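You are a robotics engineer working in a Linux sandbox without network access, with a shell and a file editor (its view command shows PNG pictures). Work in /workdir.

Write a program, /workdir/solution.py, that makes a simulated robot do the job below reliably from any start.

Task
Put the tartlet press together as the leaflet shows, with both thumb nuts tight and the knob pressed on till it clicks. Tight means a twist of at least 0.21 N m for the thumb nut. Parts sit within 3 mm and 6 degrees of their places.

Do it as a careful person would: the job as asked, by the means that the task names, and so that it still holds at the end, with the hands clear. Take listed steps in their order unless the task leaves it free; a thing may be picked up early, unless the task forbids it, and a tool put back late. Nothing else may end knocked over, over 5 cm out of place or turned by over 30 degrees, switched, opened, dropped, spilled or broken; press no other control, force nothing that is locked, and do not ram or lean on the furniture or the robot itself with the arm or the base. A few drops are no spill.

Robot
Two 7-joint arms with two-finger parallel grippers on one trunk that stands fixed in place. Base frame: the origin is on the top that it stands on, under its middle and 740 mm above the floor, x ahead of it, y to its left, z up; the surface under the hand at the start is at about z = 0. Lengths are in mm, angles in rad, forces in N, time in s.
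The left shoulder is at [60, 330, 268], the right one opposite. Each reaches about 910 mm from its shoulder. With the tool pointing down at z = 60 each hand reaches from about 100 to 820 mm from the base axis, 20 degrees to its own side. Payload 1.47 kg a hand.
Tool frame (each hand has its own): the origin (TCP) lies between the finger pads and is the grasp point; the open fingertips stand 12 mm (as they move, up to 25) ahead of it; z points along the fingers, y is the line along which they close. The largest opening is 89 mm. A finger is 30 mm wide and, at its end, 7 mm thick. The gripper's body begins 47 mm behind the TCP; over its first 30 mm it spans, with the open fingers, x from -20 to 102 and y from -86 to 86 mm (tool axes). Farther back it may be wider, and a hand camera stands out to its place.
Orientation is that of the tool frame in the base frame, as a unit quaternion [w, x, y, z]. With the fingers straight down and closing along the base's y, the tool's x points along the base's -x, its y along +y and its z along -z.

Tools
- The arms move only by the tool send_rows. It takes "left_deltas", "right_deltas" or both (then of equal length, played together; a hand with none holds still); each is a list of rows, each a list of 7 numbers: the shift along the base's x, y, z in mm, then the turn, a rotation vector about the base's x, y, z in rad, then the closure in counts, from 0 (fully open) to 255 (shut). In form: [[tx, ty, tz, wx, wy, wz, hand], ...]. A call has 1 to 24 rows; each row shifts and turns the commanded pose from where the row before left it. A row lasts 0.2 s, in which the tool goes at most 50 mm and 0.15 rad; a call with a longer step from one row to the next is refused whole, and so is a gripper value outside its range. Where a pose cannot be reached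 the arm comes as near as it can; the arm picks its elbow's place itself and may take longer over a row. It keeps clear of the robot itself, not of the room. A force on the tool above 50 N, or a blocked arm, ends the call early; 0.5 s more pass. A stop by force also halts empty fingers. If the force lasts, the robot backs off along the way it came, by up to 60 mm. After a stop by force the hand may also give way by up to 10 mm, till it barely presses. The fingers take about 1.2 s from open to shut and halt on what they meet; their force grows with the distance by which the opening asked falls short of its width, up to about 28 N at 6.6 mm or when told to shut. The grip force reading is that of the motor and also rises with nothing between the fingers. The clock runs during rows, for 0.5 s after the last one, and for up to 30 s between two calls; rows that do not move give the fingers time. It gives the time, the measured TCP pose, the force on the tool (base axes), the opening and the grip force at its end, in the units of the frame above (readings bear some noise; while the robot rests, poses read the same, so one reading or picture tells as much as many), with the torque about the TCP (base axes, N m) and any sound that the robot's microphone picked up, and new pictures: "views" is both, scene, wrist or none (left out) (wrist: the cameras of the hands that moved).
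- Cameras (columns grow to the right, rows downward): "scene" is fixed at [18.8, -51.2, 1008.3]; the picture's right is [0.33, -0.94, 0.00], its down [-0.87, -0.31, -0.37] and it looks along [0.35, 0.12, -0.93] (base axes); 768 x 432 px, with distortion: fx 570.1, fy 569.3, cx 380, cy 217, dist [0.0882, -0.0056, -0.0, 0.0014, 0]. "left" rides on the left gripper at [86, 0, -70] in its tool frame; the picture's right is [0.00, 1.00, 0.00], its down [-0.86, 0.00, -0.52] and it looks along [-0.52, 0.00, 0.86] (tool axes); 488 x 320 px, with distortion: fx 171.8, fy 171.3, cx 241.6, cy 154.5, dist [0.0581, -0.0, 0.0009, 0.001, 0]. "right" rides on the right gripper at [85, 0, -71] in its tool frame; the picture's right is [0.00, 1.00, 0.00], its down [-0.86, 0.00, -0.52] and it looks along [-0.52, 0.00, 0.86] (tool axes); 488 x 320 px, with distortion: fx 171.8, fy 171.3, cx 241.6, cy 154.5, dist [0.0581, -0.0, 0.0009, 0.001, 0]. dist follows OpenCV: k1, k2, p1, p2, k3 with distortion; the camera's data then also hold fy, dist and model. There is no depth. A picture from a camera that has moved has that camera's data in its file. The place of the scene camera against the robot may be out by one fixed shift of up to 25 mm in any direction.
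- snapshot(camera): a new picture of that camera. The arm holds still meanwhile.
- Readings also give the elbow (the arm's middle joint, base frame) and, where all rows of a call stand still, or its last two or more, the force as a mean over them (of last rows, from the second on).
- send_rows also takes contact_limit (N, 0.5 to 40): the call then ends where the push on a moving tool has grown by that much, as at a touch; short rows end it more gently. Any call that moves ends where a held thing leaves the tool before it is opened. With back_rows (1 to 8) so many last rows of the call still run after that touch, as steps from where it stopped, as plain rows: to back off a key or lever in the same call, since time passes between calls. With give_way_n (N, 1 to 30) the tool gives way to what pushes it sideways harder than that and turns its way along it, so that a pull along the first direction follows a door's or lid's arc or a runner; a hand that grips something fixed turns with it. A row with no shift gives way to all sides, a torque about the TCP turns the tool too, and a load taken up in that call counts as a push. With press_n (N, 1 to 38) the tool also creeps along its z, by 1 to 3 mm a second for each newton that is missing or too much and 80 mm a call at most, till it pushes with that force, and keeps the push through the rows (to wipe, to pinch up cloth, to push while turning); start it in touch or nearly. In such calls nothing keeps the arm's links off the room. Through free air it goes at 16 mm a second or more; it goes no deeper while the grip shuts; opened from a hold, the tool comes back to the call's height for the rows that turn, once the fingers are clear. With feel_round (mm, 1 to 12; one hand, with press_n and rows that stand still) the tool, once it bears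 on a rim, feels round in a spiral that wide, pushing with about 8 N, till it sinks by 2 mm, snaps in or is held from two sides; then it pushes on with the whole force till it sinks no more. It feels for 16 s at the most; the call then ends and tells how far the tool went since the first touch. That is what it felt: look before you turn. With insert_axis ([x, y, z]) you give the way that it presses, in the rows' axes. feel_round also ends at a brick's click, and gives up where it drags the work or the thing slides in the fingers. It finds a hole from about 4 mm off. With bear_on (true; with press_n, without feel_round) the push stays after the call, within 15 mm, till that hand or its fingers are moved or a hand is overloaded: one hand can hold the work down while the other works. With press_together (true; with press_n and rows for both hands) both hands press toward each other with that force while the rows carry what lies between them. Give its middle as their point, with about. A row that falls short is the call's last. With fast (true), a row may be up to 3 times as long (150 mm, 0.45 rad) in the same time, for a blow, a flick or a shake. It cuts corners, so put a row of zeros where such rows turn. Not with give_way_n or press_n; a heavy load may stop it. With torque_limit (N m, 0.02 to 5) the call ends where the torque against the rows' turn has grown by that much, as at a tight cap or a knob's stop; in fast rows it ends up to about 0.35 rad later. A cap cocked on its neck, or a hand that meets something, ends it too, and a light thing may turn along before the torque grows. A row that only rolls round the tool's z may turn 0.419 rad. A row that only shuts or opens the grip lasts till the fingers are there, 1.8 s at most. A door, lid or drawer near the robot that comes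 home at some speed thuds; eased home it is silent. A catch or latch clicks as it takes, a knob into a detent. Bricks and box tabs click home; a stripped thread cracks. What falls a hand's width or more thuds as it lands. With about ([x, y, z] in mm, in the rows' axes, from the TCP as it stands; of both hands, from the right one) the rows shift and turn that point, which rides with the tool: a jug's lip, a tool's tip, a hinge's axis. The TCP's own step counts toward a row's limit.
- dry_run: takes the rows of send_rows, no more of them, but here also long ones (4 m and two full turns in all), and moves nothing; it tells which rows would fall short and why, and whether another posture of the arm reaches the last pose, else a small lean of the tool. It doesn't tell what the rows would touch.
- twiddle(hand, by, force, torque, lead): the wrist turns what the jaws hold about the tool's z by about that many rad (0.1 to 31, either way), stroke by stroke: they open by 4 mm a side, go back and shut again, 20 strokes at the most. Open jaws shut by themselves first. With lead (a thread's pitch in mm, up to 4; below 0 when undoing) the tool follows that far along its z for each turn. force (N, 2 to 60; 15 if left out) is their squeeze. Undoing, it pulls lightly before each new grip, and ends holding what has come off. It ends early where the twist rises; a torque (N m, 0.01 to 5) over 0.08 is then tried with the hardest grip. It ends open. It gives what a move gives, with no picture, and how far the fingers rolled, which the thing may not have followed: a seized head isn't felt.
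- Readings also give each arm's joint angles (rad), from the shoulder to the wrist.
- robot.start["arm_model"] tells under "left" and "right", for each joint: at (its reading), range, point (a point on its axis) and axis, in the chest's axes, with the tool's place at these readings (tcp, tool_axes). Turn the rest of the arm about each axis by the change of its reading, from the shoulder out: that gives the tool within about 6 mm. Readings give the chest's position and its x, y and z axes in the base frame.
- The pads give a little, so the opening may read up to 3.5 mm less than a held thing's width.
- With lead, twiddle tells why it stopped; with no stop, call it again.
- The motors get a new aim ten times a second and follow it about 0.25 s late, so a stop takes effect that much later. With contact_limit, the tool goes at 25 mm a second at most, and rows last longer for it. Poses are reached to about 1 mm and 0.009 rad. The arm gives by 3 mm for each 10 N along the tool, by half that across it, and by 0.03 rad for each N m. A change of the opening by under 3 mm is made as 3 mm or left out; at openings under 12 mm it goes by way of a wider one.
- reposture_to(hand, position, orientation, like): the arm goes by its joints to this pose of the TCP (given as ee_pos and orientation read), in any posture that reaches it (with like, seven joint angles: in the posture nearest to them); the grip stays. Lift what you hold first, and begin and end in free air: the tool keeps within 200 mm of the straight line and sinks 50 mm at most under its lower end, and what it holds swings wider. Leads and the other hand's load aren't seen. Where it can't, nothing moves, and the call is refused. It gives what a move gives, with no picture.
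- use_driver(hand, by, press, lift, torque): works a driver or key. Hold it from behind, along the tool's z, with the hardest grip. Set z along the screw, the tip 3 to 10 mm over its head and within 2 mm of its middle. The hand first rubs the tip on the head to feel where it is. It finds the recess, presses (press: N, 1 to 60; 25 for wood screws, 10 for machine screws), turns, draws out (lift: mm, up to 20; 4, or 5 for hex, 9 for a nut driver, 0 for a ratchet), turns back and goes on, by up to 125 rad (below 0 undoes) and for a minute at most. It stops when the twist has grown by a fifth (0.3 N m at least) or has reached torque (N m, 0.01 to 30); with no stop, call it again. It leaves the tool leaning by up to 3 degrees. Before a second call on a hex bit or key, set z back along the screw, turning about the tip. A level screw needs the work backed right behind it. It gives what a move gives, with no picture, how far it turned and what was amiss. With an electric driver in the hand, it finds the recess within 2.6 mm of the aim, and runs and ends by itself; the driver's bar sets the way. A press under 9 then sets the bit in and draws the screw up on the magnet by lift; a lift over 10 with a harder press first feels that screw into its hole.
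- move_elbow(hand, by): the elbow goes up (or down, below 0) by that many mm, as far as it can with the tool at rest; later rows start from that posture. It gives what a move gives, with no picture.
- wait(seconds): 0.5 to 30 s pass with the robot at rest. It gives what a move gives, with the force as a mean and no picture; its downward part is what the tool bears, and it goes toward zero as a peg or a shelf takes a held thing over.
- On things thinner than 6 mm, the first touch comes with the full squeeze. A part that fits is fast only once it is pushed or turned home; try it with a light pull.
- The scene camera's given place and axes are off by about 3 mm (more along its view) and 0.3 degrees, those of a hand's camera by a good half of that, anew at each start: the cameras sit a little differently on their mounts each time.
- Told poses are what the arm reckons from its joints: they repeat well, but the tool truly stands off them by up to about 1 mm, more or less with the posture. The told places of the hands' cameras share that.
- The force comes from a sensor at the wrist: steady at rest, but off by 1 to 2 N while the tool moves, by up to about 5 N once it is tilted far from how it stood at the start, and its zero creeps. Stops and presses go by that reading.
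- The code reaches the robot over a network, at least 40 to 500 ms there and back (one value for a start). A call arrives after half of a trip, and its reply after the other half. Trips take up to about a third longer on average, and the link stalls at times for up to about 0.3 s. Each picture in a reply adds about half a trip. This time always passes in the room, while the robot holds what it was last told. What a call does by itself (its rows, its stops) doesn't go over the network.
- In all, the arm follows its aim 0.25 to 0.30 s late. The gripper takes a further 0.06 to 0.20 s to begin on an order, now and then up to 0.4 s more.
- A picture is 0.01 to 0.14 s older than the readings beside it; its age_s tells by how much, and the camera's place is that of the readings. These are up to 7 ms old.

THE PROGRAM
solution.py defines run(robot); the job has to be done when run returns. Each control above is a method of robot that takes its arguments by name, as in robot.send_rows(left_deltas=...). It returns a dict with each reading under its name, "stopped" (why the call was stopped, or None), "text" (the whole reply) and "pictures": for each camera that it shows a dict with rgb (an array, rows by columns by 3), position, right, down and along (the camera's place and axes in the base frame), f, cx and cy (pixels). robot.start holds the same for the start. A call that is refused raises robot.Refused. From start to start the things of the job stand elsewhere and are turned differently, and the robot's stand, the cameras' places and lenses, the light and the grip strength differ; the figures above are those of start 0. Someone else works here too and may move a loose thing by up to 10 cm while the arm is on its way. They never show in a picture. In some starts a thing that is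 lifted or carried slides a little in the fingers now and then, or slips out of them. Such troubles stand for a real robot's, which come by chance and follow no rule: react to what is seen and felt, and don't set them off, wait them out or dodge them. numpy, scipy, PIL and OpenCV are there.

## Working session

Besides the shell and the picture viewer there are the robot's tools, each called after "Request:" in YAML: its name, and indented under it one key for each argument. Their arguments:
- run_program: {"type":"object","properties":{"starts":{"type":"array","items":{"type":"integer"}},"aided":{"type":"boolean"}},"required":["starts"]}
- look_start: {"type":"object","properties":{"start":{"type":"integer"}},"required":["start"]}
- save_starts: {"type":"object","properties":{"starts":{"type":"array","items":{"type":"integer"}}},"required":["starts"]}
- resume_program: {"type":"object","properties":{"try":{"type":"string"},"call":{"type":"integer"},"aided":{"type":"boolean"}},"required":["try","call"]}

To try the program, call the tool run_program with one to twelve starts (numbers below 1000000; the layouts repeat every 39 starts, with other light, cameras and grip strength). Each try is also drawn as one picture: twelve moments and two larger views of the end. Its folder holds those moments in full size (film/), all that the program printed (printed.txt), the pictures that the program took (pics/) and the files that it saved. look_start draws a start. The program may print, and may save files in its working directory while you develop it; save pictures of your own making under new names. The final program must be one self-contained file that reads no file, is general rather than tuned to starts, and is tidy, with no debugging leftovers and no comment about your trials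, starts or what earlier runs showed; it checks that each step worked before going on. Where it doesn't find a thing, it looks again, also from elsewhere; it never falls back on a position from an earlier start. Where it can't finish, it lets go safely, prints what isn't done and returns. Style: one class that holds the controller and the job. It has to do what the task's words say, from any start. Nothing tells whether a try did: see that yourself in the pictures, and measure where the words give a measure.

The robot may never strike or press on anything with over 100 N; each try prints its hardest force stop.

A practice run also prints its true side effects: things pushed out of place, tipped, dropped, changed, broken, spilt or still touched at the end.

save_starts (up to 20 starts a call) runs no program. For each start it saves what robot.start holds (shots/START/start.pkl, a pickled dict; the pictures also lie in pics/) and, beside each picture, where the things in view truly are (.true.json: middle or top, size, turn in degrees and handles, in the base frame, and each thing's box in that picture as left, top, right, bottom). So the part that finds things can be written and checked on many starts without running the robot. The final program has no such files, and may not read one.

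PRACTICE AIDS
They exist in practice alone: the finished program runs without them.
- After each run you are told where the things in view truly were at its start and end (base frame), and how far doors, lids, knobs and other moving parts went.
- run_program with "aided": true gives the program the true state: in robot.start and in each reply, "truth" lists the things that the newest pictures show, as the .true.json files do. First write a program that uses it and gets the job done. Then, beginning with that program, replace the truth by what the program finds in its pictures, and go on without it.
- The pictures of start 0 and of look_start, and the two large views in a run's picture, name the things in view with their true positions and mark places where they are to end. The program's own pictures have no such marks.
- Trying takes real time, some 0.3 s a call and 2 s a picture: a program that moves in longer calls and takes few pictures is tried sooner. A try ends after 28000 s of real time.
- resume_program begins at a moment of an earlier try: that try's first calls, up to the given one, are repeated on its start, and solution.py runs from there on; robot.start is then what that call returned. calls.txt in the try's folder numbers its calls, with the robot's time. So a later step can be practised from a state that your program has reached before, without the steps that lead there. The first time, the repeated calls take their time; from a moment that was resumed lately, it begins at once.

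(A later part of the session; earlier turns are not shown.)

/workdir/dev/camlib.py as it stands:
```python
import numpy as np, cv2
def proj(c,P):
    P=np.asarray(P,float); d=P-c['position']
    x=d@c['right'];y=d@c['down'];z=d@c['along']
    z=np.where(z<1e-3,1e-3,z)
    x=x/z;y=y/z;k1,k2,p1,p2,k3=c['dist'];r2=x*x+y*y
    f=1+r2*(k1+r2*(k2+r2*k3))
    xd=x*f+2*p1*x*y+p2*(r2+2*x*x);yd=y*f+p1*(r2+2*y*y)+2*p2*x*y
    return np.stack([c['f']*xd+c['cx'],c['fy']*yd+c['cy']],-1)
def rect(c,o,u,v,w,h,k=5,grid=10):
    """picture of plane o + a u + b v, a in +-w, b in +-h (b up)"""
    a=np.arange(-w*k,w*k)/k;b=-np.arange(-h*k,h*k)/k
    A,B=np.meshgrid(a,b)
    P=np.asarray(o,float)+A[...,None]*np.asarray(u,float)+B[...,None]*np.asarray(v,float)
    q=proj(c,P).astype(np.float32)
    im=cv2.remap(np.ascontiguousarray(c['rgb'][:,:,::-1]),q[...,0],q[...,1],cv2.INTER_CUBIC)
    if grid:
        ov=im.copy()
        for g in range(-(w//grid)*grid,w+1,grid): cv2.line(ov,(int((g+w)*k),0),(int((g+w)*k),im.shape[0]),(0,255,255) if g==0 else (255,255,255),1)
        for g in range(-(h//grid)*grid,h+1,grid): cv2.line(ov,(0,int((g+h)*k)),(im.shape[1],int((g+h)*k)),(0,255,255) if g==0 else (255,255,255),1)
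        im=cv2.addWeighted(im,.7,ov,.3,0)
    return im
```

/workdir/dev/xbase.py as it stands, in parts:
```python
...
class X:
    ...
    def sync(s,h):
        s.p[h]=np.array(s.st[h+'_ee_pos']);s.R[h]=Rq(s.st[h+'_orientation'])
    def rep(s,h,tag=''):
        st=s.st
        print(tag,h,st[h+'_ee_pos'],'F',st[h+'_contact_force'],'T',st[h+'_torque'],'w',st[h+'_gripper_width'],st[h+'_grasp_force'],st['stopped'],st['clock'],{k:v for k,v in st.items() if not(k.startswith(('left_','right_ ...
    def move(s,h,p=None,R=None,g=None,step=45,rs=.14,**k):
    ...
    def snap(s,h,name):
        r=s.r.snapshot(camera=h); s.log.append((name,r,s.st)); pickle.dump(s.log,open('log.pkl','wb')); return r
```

View /workdir/tmp/a.png

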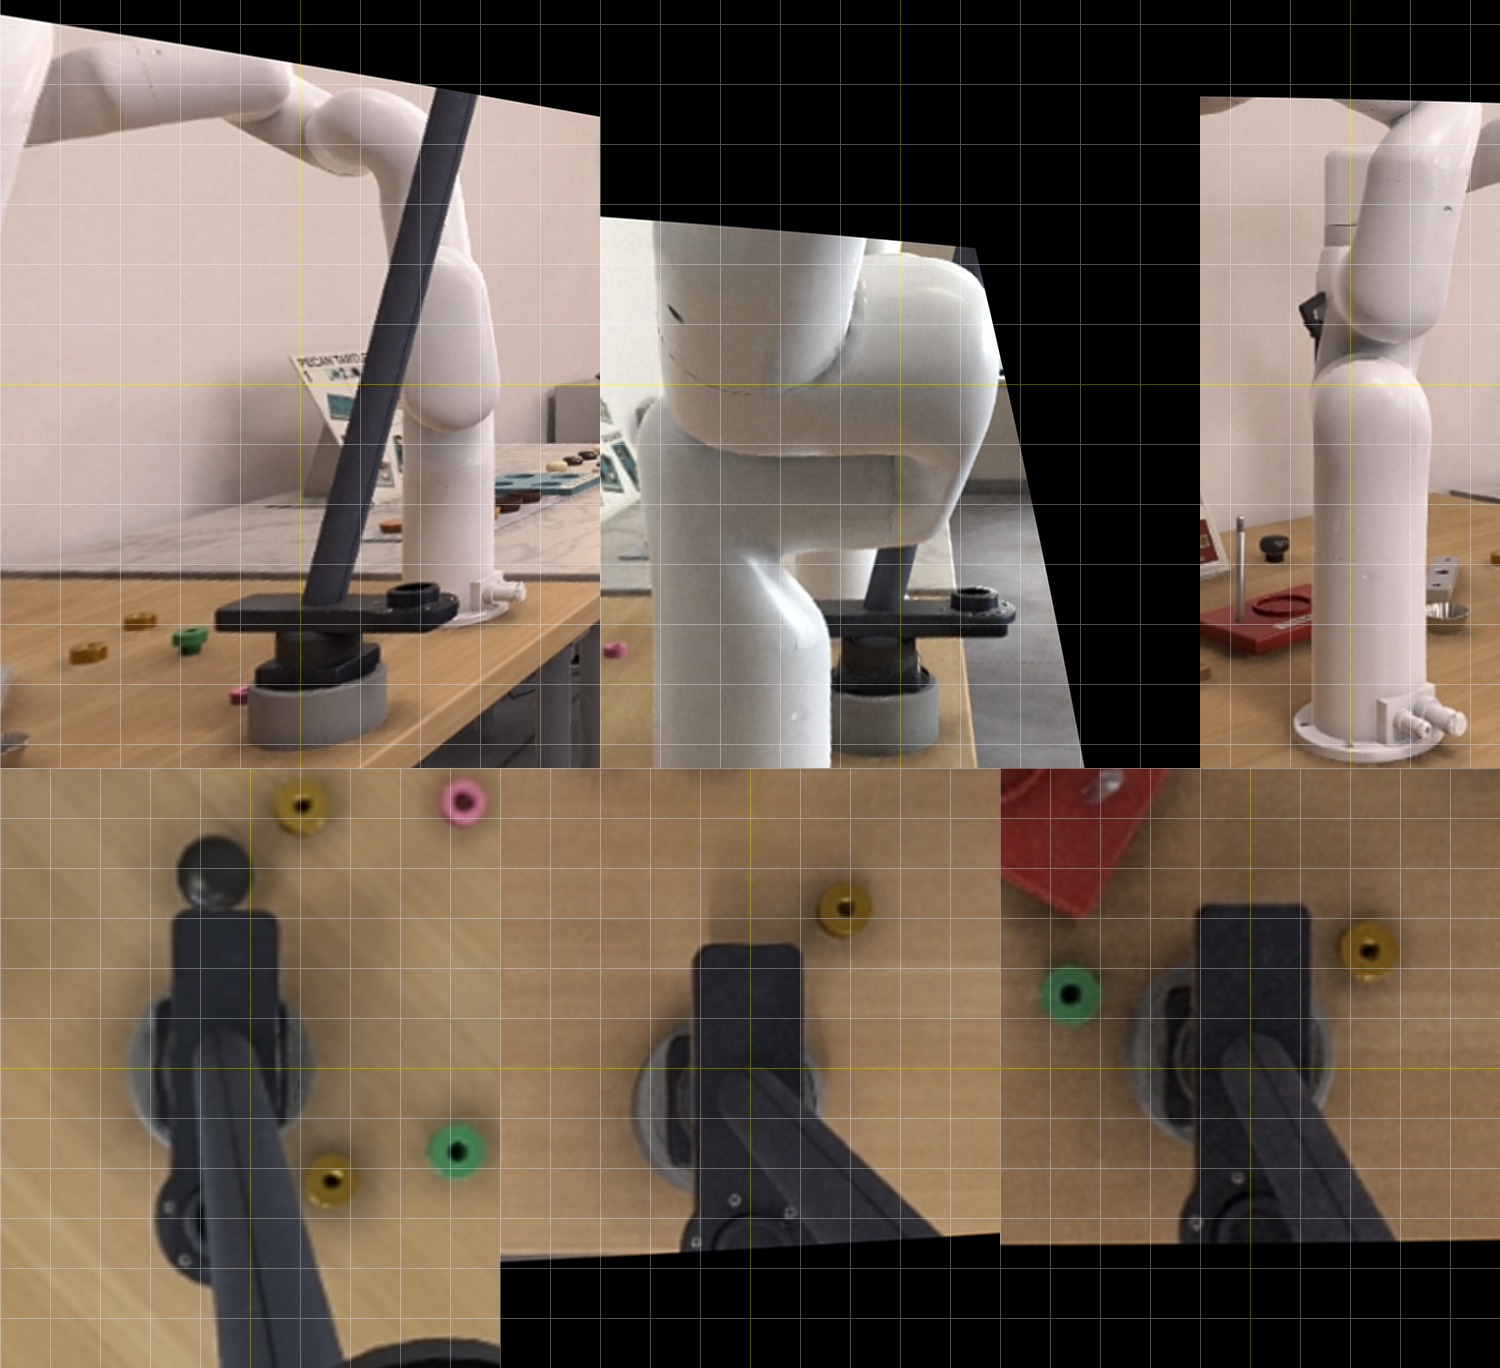

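```bash
cd /workdir; cat > dev/ov.py <<'E'
import sys;sys.path.insert(0,'dev')
from camlib import *
import pickle
def rot(axis,a):
    c,s=np.cos(a),np.sin(a)
    return np.array([[c,-s,0],[s,c,0],[0,0,1]]) if axis=='z' else np.array([[c,0,s],[0,1,0],[-s,0,c]])
def frames(h,q):
    q=np.array(q)*([-1,1,-1,1,-1,1,-1] if h=='left' else 1)
    o=np.array([60,330 if h=='left' else -330,268.]);R=np.eye(3);out=[]
    offs=[(0,0,0),(0,0,0),(0,0,0),(52.5,0,293),(-77.5,0,342.5),(0,0,0),(-76,0,97)]
    for i in range(7):
        o=o+R@np.array(offs[i]);R=R@rot('zy'[i%2],q[i]);out.append((o,R))
    return out
SP=[(0,0,0,0,52),(0,0,40,0,52),(1,0,95,0,52),(1,0,90,60,50),(1,0,50,105,50),(1,0,0,135,48),(1,0,0,190,48),
 (2,15,0,235,48),(2,52,0,293,48),(3,0,60,0,48),(3,-40,55,45,48),(3,-77,20,75,45),(3,-77,0,110,45),(3,-77,0,165,42),
 (4,0,10,-130,42),(4,0,45,-85,35),(4,0,55,-40,33),(4,0,55,0,35),(5,0,0,0,40),(5,-40,0,0,42),(5,-76,0,-10,40),(5,-76,0,35,39),(5,-76,0,75,39)]
ims=[]
for i in (2,3,5,6,11,15,16,18):
    s=pickle.load(open(f'shots/{i}/start.pkl','rb'));c=s['pictures']['scene'];im=c['rgb'][:,:,::-1].copy()
    for h in ('left','right'):
        F=frames(h,s[h+'_joint angles'])
        for k,x,y,z,r in SP:
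            P=F[k][0]+F[k][1]@np.array([x,y,z]);u=proj(c,P);d=(P-c['position'])@c['along']
            if abs(u).max()<3000: cv2.circle(im,tuple(u.astype(int).tolist()),int(r*c['f']/d),[(255,0,0),(0,0,255),(0,160,0),(255,0,255),(0,140,255),(200,200,0)][k],1)
    ims.append(im)
cv2.imwrite('tmp/a.png',np.vstack([np.hstack(ims[k:k+2]) for k in range(0,8,2)]))
E
python3 dev/ov.py
```

```text
(no output)
```

View /workdir/tmp/a.png

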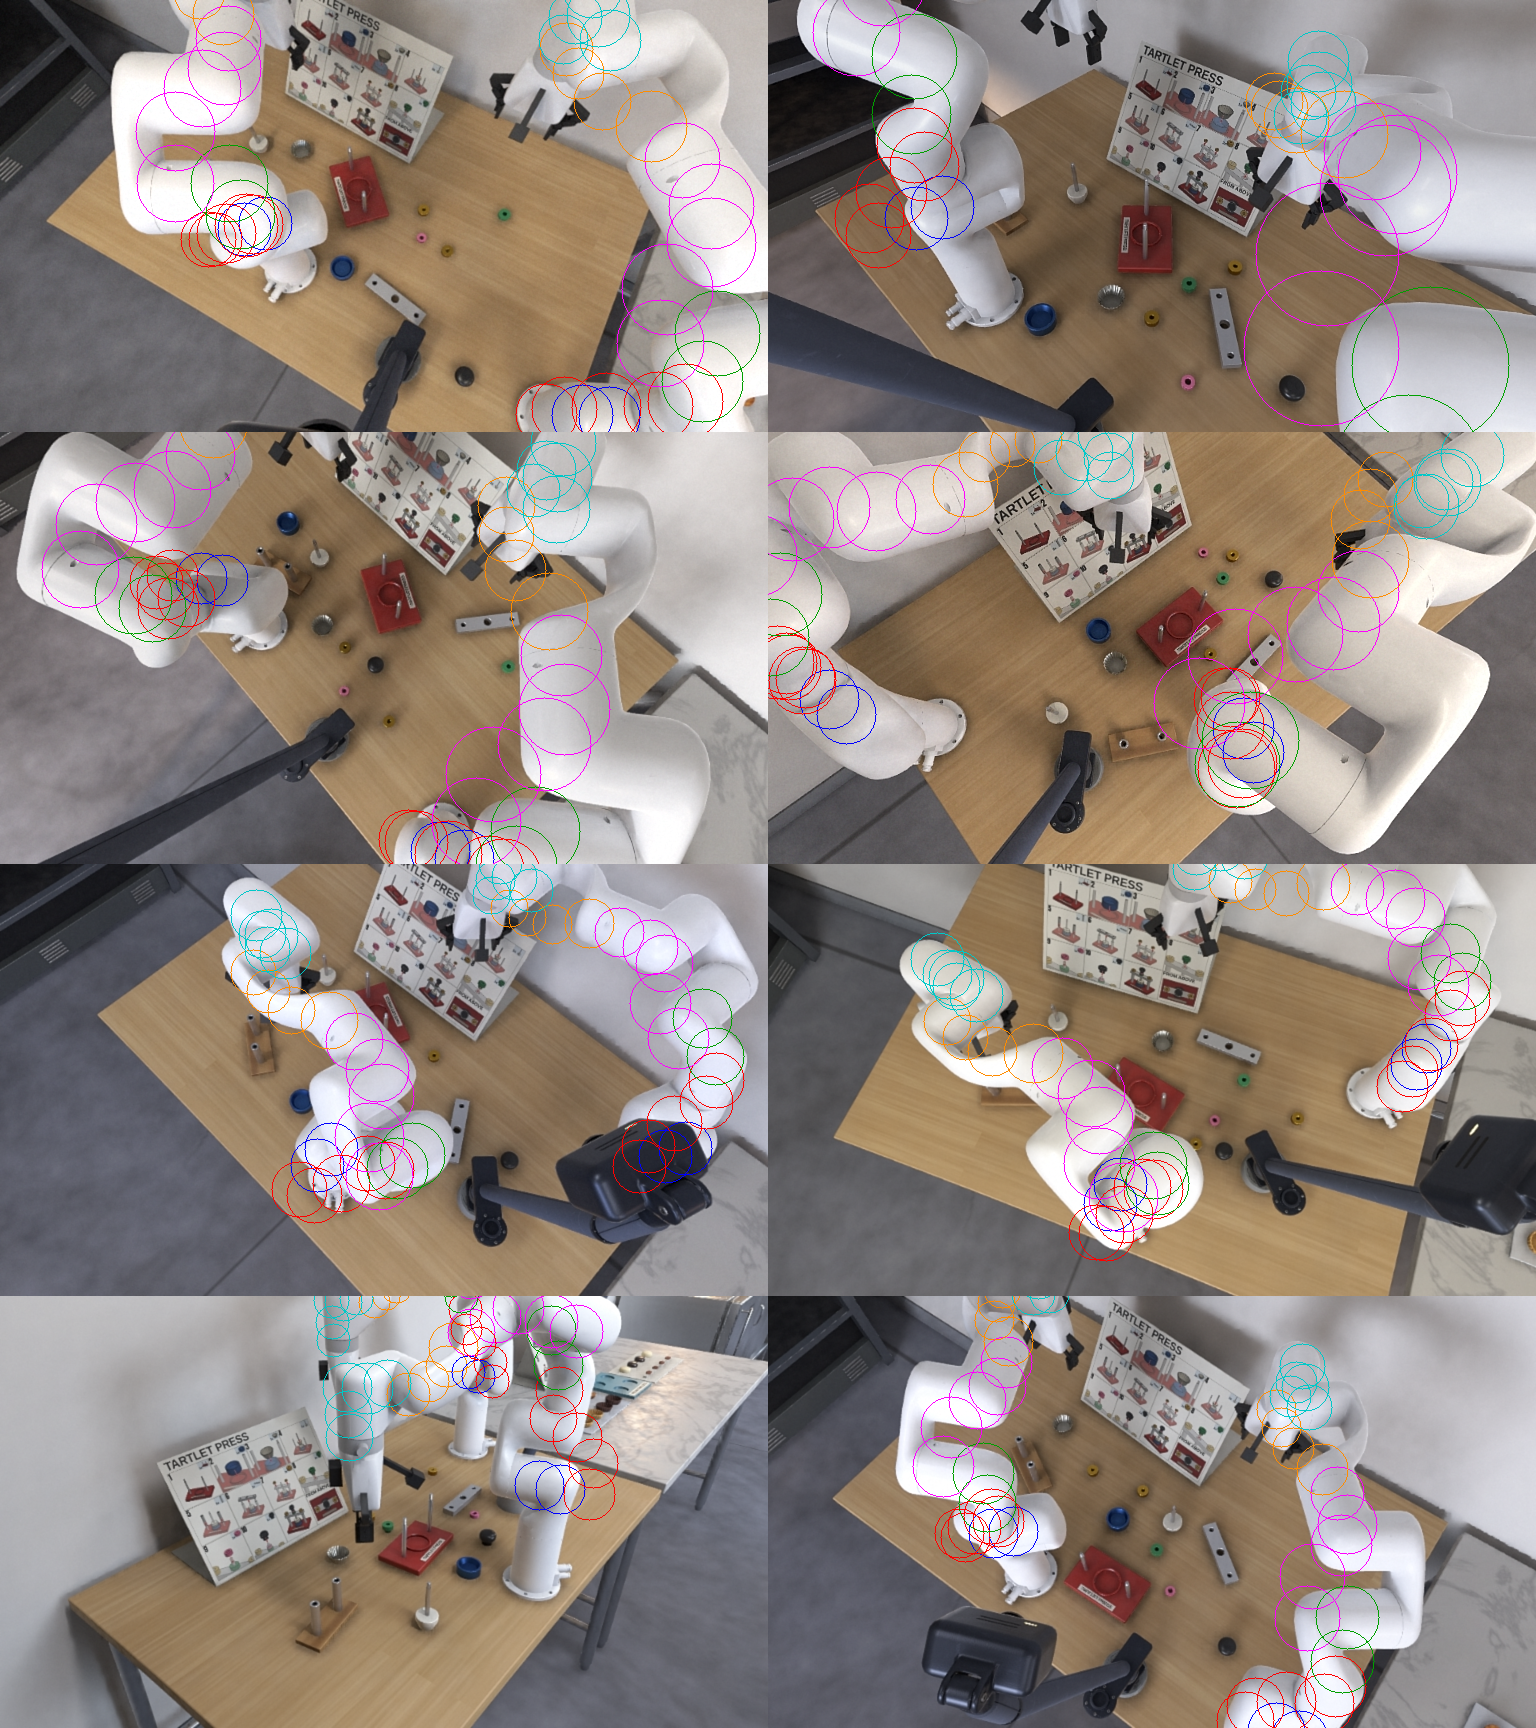

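```bash
cd /workdir; python3 - <<'E'
s=open('dev/ov.py').read()
a=s.index('SP=[');b=s.index('ims=[]')
s=s[:a]+'''SP=[(0,0,0,0,50),(0,0,45,0,50),(1,0,90,0,50),(1,0,90,55,48),(1,0,60,105,48),(1,0,0,120,48),(1,0,0,175,48),
 (2,0,0,230,48),(2,20,0,275,48),(2,52,-10,293,46),(3,0,-55,0,46),(3,0,-95,0,42),(3,-38,-95,35,42),(3,-70,-85,70,42),(3,-77,-40,75,44),(3,-77,0,85,44),(3,-77,0,135,44),
 (4,0,0,-155,44),(4,0,-30,-115,36),(4,0,-60,-85,28),(4,0,-65,-45,28),(4,0,-50,0,38),(5,0,0,0,40),(5,-40,0,0,44),(5,-76,0,-10,40),(5,-76,0,35,39),(5,-76,0,75,39)]
'''+s[b:]
s=s.replace("np.array([x,y,z])","np.array([x,y*(-1 if h=='left' else 1),z])").replace("(2,3,5,6,11,15,16,18)","(2,5,6,15,16,18)").replace("range(0,8,2)","range(0,6,2)")
open('dev/ov.py','w').write(s)
E
python3 dev/ov.py
```

```text
(no output)
```

View /workdir/tmp/a.png

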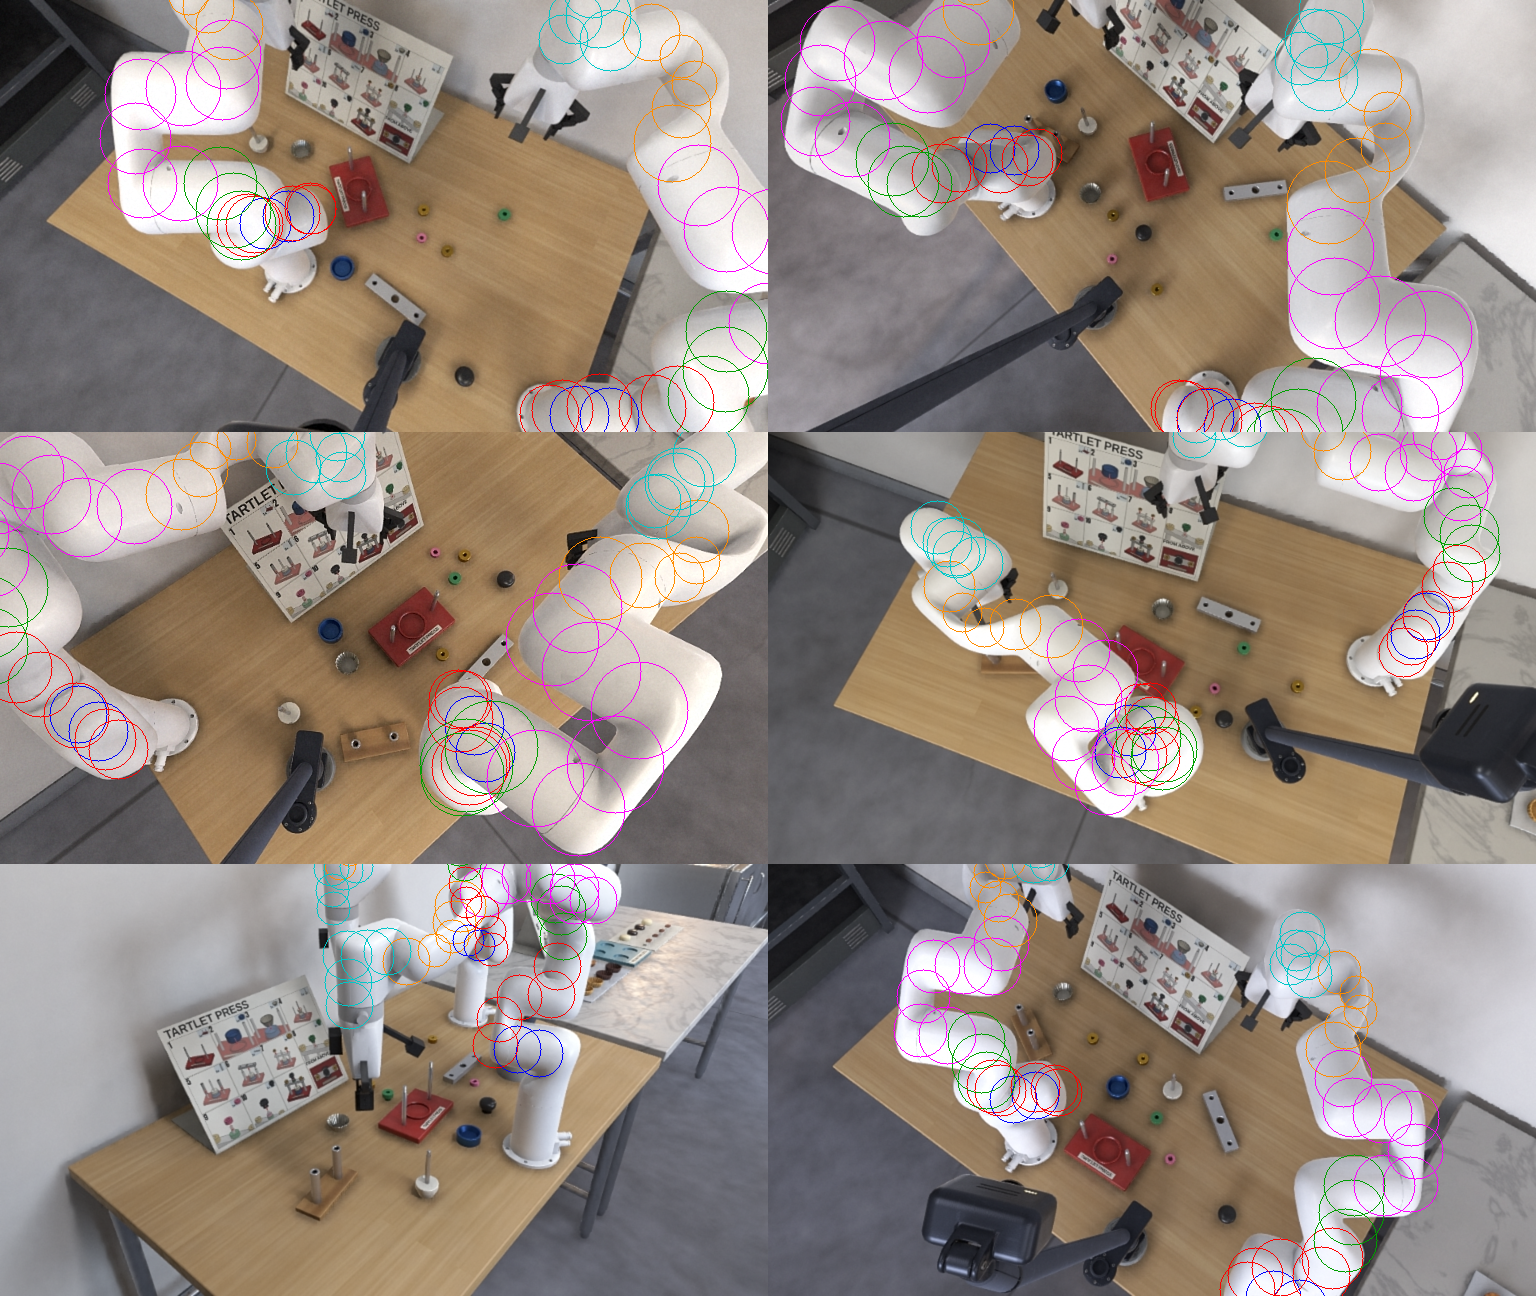

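```bash
cd /workdir; cat > dev/kin.py <<'E'
SIDE = {'left': -1.0, 'right': 1.0}
SHOULDER = {'left': np.array([60.0, 330.0, 268.0]), 'right': np.array([60.0, -330.0, 268.0])}
LINK_STEP = np.array([(0, 0, 0), (0, 0, 0), (0, 0, 0), (52.5, 0, 293), (-77.5, 0, 342.5), (0, 0, 0), (-76, 0, 97)])
TOOL_LENGTH = 149.8
JOINT_LOW = np.array([-3.054, -2.024, -3.054, -0.052, -3.054, -1.658, -3.054])
JOINT_HIGH = np.array([3.054, 2.059, 3.054, 3.159, 3.054, 3.106, 3.054])
HALF_TURN = np.diag([-1.0, -1.0, 1.0])


def rot_z(a):
    c, s, o = np.cos(a), np.sin(a), np.zeros_like(a, float)
    return np.stack([c, -s, o, s, c, o, o, o, o + 1], -1).reshape(np.shape(a) + (3, 3))


def rot_y(a):
    c, s, o = np.cos(a), np.sin(a), np.zeros_like(a, float)
    return np.stack([c, o, s, o, o + 1, o, -s, o, c], -1).reshape(np.shape(a) + (3, 3))


def transposed(R):
    return np.swapaxes(R, -1, -2)


def apply(R, v):
    return (R @ np.asarray(v, float)[..., None])[..., 0]


def wrap(a, period=2 * np.pi):
    return (a + period / 2) % period - period / 2


def pointing_down(yaw, lean=0.0):
    """Tool axes with the fingers down and the camera on the side `yaw`; `lean` tips the fingers toward it."""
    return rot_z(yaw) @ np.diag([1.0, -1.0, -1.0]) @ rot_y(lean)


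def link_frames(hand, q):
    """Origins and axes of the seven links and of the tool, for joint angles of shape (..., 7)."""
    q = np.asarray(q, float)
    origin = np.broadcast_to(SHOULDER[hand], q.shape[:-1] + (3,))
    axes, frames = np.eye(3), []
    for i in range(7):
        origin = origin + apply(axes, LINK_STEP[i])
        axes = axes @ (rot_y(q[..., i]) if i % 2 else rot_z(SIDE[hand] * q[..., i]))
        frames.append((origin, axes))
    return frames + [(origin + TOOL_LENGTH * axes[..., 2], axes @ HALF_TURN)]


def postures(hand, p, R, last):
    """All joint angles that put the tool at (p, R) with the last joint at `last`, and the index of their pose."""
    side = SIDE[hand]
    R6 = R @ HALF_TURN @ rot_z(-side * last)
    d = p - apply(R6, LINK_STEP[6] + [0, 0, TOOL_LENGTH]) - SHOULDER[hand]
    upper, fore = LINK_STEP[3], LINK_STEP[4]
    with np.errstate(invalid='ignore'):
        bend = np.arccos(((d * d).sum(-1) - upper @ upper - fore @ fore) / (2 * norm(upper) * norm(fore)))
        q4 = bend + np.arctan2(upper[0], upper[2]) - np.arctan2(fore[0], fore[2])
        d4, d6 = apply(rot_y(-q4), upper) + fore, apply(transposed(R6), d)
        spread = np.arccos(d4[:, 2] / np.hypot(d6[:, 0], d6[:, 2]))
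    found = []
    for sign in (1, -1):
        q6 = wrap(sign * spread - np.arctan2(d6[:, 0], d6[:, 2]))
        d5 = apply(rot_y(q6), d6)
        q5 = np.arctan2(d4[:, 1], d4[:, 0]) - np.arctan2(d5[:, 1], d5[:, 0])
        R3 = R6 @ rot_y(-q6) @ rot_z(-q5) @ rot_y(-q4)
        q1, q3 = np.arctan2(R3[:, 1, 2], R3[:, 0, 2]), np.arctan2(R3[:, 2, 1], -R3[:, 2, 0])
        q2 = np.arccos(np.clip(R3[:, 2, 2], -1, 1))
        for flip in (0, 1):
            found.append(np.stack([wrap(side * q1 + flip * np.pi), q2 * (1 - 2 * flip), wrap(side * q3 + flip * np.pi),
                                   q4, wrap(side * q5), q6, last], -1))
    q, index = np.concatenate(found), np.tile(np.arange(len(last)), 4)
    inside = joint_room(q) > 0
    return q[inside], index[inside]


def joint_room(q):
    return np.minimum(q - JOINT_LOW, JOINT_HIGH - q).min(-1)


def follow(hand, q, p, R, steps=6):
    """The joint angles on a straight tool path to (p, R), moved as little as can be, as the arm does it."""
    p0, R0 = link_frames(hand, q)[7]
    turn = Rotation.from_matrix(R @ transposed(R0)).as_rotvec()
    path = []
    for k in np.linspace(0, 1, steps + 1)[1:]:
        aim_p, aim_R = p0 + k * (p - p0), Rotation.from_rotvec(k * turn).as_matrix() @ R0
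        for _ in range(2):
            frames = link_frames(hand, q)
            tool_p, tool_R = frames[7]
            axis = np.stack([f[1][..., 1] if i % 2 else SIDE[hand] * f[1][..., 2] for i, f in enumerate(frames[:7])], -2)
            arm = tool_p[..., None, :] - np.stack([f[0] for f in frames[:7]], -2)
            J = np.concatenate([np.cross(axis, arm) / 300, axis], -1)
            miss = np.concatenate([(aim_p - tool_p) / 300, Rotation.from_matrix(aim_R @ transposed(tool_R)).as_rotvec()], -1)
            q = q + apply(J, np.linalg.solve(transposed(J) @ J + 1e-4 * np.eye(6), miss[..., None])[..., 0])
        path.append(q)
    return np.stack(path, -2)
E
cat > dev/head.py <<'E'
import cv2
import numpy as np
from numpy.linalg import norm
from scipy import ndimage
from scipy.optimize import least_squares
from scipy.spatial.transform import Rotation
E
cat dev/head.py dev/kin.py > tmp/k.py; python3 - <<'E'
import sys;sys.path.insert(0,'/workdir/tmp')
from k import *
import pickle
np.set_printoptions(precision=3,suppress=True,linewidth=150)
s=pickle.load(open('/workdir/shots/0/start.pkl','rb'))
for h in SIDE:
    q=np.array(s[h+'_joint angles']);p,R=link_frames(h,q)[7];print(p,s[h+'_ee_pos'],R.round(2).tolist())
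    print(q,postures(h,p[None],R[None],q[6:7])[0])
print(pointing_down(np.pi))
q=np.array([-1.194, -0.838, 0.995, 2.234, 0.675, 1.48, 2.677])
print(follow('left',q,np.array([425.2, 275.8, 116.5]),pointing_down(np.pi))[-1])
E
cat dev/head.py dev/kin.py dev/xbase.py > solution.py; cat >> solution.py <<'E'
def run(robot):
    x=X(robot);L='left';t0=time.time()
    T={}
    for t in robot.start['truth']: T.setdefault(t['name'],[]).append(t)
    B=np.array(T['tartlet press base'][0]['centre'][:2]);by=np.radians(T['tartlet press base'][0]['yaw']);u=np.array([np.cos(by),np.sin(by)])
    def goq(h,q):
        p,R=link_frames(h,q)[7];w=Rotation.from_matrix(R).as_quat()
        x.st=robot.reposture_to(hand=h,position=p.tolist(),orientation=[w[3],*w[:3]],like=[float(a) for a in q]);x.sync(h)
        x.p[h]=p;x.R[h]=Rotation.from_matrix(R)
        x.rep(h,'goq');print('   q',np.round(q,2),np.round(x.st[h+'_joint angles'],2),round(time.time()-t0))
    def go(p,yaw,h=L):
        last=np.linspace(-2.9,2.9,59);q,_=postures(h,np.tile(p,(59,1)),np.tile(pointing_down(yaw),(59,1,1)),last)
        goq(h,q[np.argmin(abs(q[:,2])+abs(q[:,4])+2*(q[:,5]<0))])
    def az(p): return np.arctan2(p[1]-330,p[0]-60)
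    def near(y,ref,per=np.pi): return ref+wrap(y-ref,per)
    def truth(names):
        r=robot.snapshot(camera=L)
        print([ (t['name'],t['centre'],t['tilt'],t['foot_top_z']) for t in r['truth'] if t['name'] in names])
    q=np.array(x.st['right_joint angles']);q1=np.array([0,-.3,0,.6,0,.9,0])
    for k in (1,2,3): goq('right',q+(q1-q)*k/3)
    def cnt(w): return int(round(np.clip((88.8-w)/.35,0,255)))
    def pick(name,i,z,wo,yaw=None,g=255):
        p=np.array(T[name][i]['centre'][:2]);yaw=az(p) if yaw is None else yaw
        go([*p,230],yaw);x.move(L,[*p,z+45],g=cnt(wo));x.snap(L,name+'_pre');x.move(L,[*p,z]);x.move(L,g=g);x.move(L,[*p,250]);x.snap(L,name+'_held')
    def place(name,p,yaw,z0,z1,wo,lim=6,off=(0,0)):
        p=np.array(p)+off
        go([*p,250],yaw);x.move(L,[*p,z0]);x.snap(L,name+'_over');x.move(L,[*p,z1],step=4,contact_limit=lim);x.snap(L,name+'_in');x.move(L,g=cnt(wo));x.move(L,[None,None,250]);truth([name,'tartlet press base'])
    yb=near(by,az(B))+.6
    pick('press die',0,30,80);place('press die',B,yb,70,35,75)
    pick('fluted tartlet tin',0,33,75,g=cnt(51));place('fluted tartlet tin',B,yb,90,45,70)
    pick('press punch',0,110,40);place('press punch',B,yb,175,120,40)
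    for i in (0,1):
        pick('spacer sleeve',i,90,45);place('spacer sleeve',B+u*62*(1-2*i),near(by,az(B))+np.pi/2*0,220,85,40)
    yr=np.radians(T['press bridge'][0]['yaw']);
    pick('press bridge',0,27,60,near(yr,az(T['press bridge'][0]['centre'])));place('press bridge',B,near(by,az(B)),190,110,55)
    for i in (0,1):
        p=B+u*62*(1-2*i)
        pick('thumb nut',i,27,55)
        go([*p,250],az(p)+(1.2));x.move(L,[*p,170]);x.snap(L,'nut_over');x.move(L,[*p,140],step=3,contact_limit=4);x.snap(L,'nut_on');truth(['thumb nut'])
        for k in range(3):
            x.st=robot.twiddle(hand=L,by=31,torque=0.3,lead=1.5);x.rep(L,'twiddle');print(x.st['text']);x.sync(L);truth(['thumb nut','tartlet press base'])
        x.move(L,g=cnt(50));x.move(L,[None,None,250])
    x.snap(L,'end');print(time.time()-t0)
E
```

```text
[432.161 421.016 283.508] [432.6, 420.3, 283.6] [[-1.0, -0.0, -0.0], [-0.0, 1.0, 0.0], [0.0, 0.0, -1.0]]
[-0.873 -0.382  0.543  2.201  0.202  1.278  2.721] [[ 2.269  0.382 -2.599  2.201  0.202  1.278  2.721]
 [-0.873 -0.382  0.543  2.201  0.202  1.278  2.721]]
[389.097 -44.637 341.549] [388.7, -44.5, 341.1] [[-1.0, -0.0, 0.0], [-0.0, 1.0, -0.0], [-0.0, -0.0, -1.0]]
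[ 0.806 -0.148 -0.082  1.876 -0.016  1.412 -2.417] [[ 0.806 -0.148 -0.082  1.876 -0.016  1.412 -2.417]]
[[-1.  0.  0.]
 [ 0.  1.  0.]
 [ 0.  0. -1.]]
[-1.272 -0.799  1.359  2.492  0.912  1.088  2.601]
```

Request:
run_program:
  starts: [22]
  aided: true

```text
start 22: the program ran to its end; ended at 512 s after 137 calls; force stops 0; side effects: none; picture: runs/005_start22/film.png
truly, at the start (base frame, mm): tartlet press base middle [355.0, 201.0, 67.0], turned -133.0 degrees; press die middle [344.0, 367.0, 12.0], turned 111.0 degrees; fluted tartlet tin middle [561.0, 338.0, 11.0], turned 155.0 degrees; press punch middle [404.0, 528.0, 58.0], turned -172.0 degrees; spacer sleeve middle [554.0, 456.0, 52.0], turned -139.0 degrees; spacer sleeve middle [494.0, 403.0, 52.0], turned -139.0 degrees; press bridge middle [261.0, -232.0, 8.0], turned 131.0 degrees; guide bush middle [113.0, 91.0, 12.0], turned -71.0 degrees; stop ring middle [270.0, -133.0, 5.0], turned 33.0 degrees; thumb nut middle [429.0, 123.0, 7.0], turned 30.0 degrees; thumb nut middle [339.0, -64.0, 7.0], turned -27.0 degrees; palm knob middle [1.0, 120.0, 18.0], turned 102.0 degrees; leaflet middle [677.0, 116.0, 133.0], turned -130.0 degrees; peg rack middle [524.0, 429.0, 17.0], turned -139.0 degrees
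truly, at the end (base frame, mm): tartlet press base middle [355.0, 201.0, 67.0], turned -133.0 degrees; press die middle [355.0, 201.0, 33.0], turned -175.0 degrees; fluted tartlet tin middle [355.0, 200.0, 44.0], turned -126.0 degrees; press punch middle [354.0, 200.0, 93.0], turned -118.0 degrees; spacer sleeve middle [313.0, 156.0, 61.0], turned -102.0 degrees; spacer sleeve middle [398.0, 246.0, 61.0], turned -84.0 degrees; press bridge middle [355.0, 201.0, 109.0], turned -133.0 degrees; guide bush middle [113.0, 91.0, 12.0], turned -71.0 degrees; stop ring middle [270.0, -133.0, 5.0], turned 33.0 degrees; thumb nut middle [312.0, 156.0, 124.0], turned 155.0 degrees; thumb nut middle [397.0, 246.0, 124.0], turned 158.0 degrees; palm knob middle [1.0, 120.0, 18.0], turned 102.0 degrees; peg rack middle [523.0, 429.0, 17.0], turned -139.0 degrees; leaflet middle [677.0, 116.0, 133.0], turned -130.0 degrees
2
left_ee_pos: [397.5, 248.0, 152.7]
left_orientation: [0.001, 0.309, 0.951, 0.01]
left_contact_force: [0.5, 0.5, 1.0]
left_mean force: [0.47, 0.53, 0.88]
left_torque: [-0.06, 0.06, 0.02]
left_gripper_width: 42.0
left_grasp_force: 0.1
left_joint angles: [1.283, -0.567, -0.991, 2.559, -0.588, 1.004, -3.056]
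left_elbow: [63.8, 469.9, 530.0]
right_ee_pos: [253.0, -329.0, 1073.4]
right_orientation: [0.0, 0.564, 0.0, 0.826]
right_contact_force: [-0.4, -0.3, 0.0]
right_mean force: [-0.29, -0.28, 0.04]
right_torque: [0.04, -0.01, 0.03]
right_gripper_width: 88.8
right_grasp_force: 0.0
right_joint angles: [-0.017, -0.311, 0.005, 0.62, 0.017, 0.89, -0.003]
right_elbow: [21.0, -329.1, 563.0]
chest position: [0.1, 0.0, 268.1]
chest axes: [[1.0, 0.0, 0.0], [0.0, 1.0, 0.0], [0.0, 0.0, 1.0]]
fingers rolled: 15.708
strokes: 6
[('tartlet press base', [355.0, 201.0, 67.0], 0, [0.0, 133.0]), ('thumb nut', [312.0, 156.0, 124.0], 0, [117.0, 131.0]), ('thumb nut', [397.0, 246.0, 125.0], 0, [118.0, 132.0])]
twiddle left [397.8, 246.9, 151.4] F [0.3, 0.2, 0.4] T [-0.02, 0.03, 0.01] w 42.0 0.0 the twist at the wrist rose to the torque asked for 509.4 {'fingers rolled': 6.336, 'strokes': 5}
clock: 509.4
left_ee_pos: [397.8, 246.9, 151.4]
left_orientation: [-0.006, 0.866, -0.501, -0.007]
left_contact_force: [0.3, 0.2, 0.4]
left_mean force: [0.35, 0.07, 0.4]
left_torque: [-0.02, 0.03, 0.01]
left_gripper_width: 42.0
left_grasp_force: 0.0
left_joint angles: [0.686, -0.328, -0.431, 2.576, -0.195, 0.883, -0.648]
left_elbow: [36.0, 377.9, 561.0]
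right_ee_pos: [253.0, -329.1, 1073.4]
right_orientation: [0.0, 0.564, 0.0, 0.826]
right_contact_force: [-0.1, -0.2, 0.1]
right_mean force: [-0.09, -0.19, 0.08]
right_torque: [0.05, -0.02, 0.03]
right_gripper_width: 88.8
right_grasp_force: 0.0
right_joint angles: [-0.017, -0.311, 0.005, 0.62, 0.017, 0.89, -0.003]
right_elbow: [21.0, -329.1, 563.0]
chest position: [0.1, 0.0, 268.1]
chest axes: [[1.0, 0.0, 0.0], [0.0, 1.0, 0.0], [0.0, 0.0, 1.0]]
fingers rolled: 6.336
strokes: 5
stopped: the twist at the wrist rose to the torque asked for
[('tartlet press base', [355.0, 201.0, 67.0], 0, [0.0, 133.0]), ('thumb nut', [312.0, 156.0, 124.0], 0, [117.0, 131.0]), ('thumb nut', [397.0, 246.0, 124.0], 0, [117.0, 131.0])]
[397.8 246.9 151.4] left [397.8, 246.9, 151.4] F [0.4, 0.1, 0.4] T [-0.01, 0.04, 0.01] w 50.1 0.1 None 510.9 {}
[397.8 246.9 250. ] left [396.8, 247.5, 249.6] F [0.3, 0.5, 0.4] T [-0.07, 0.04, 0.01] w 50.1 0.0 None 512.1 {}
572.2816104888916
```

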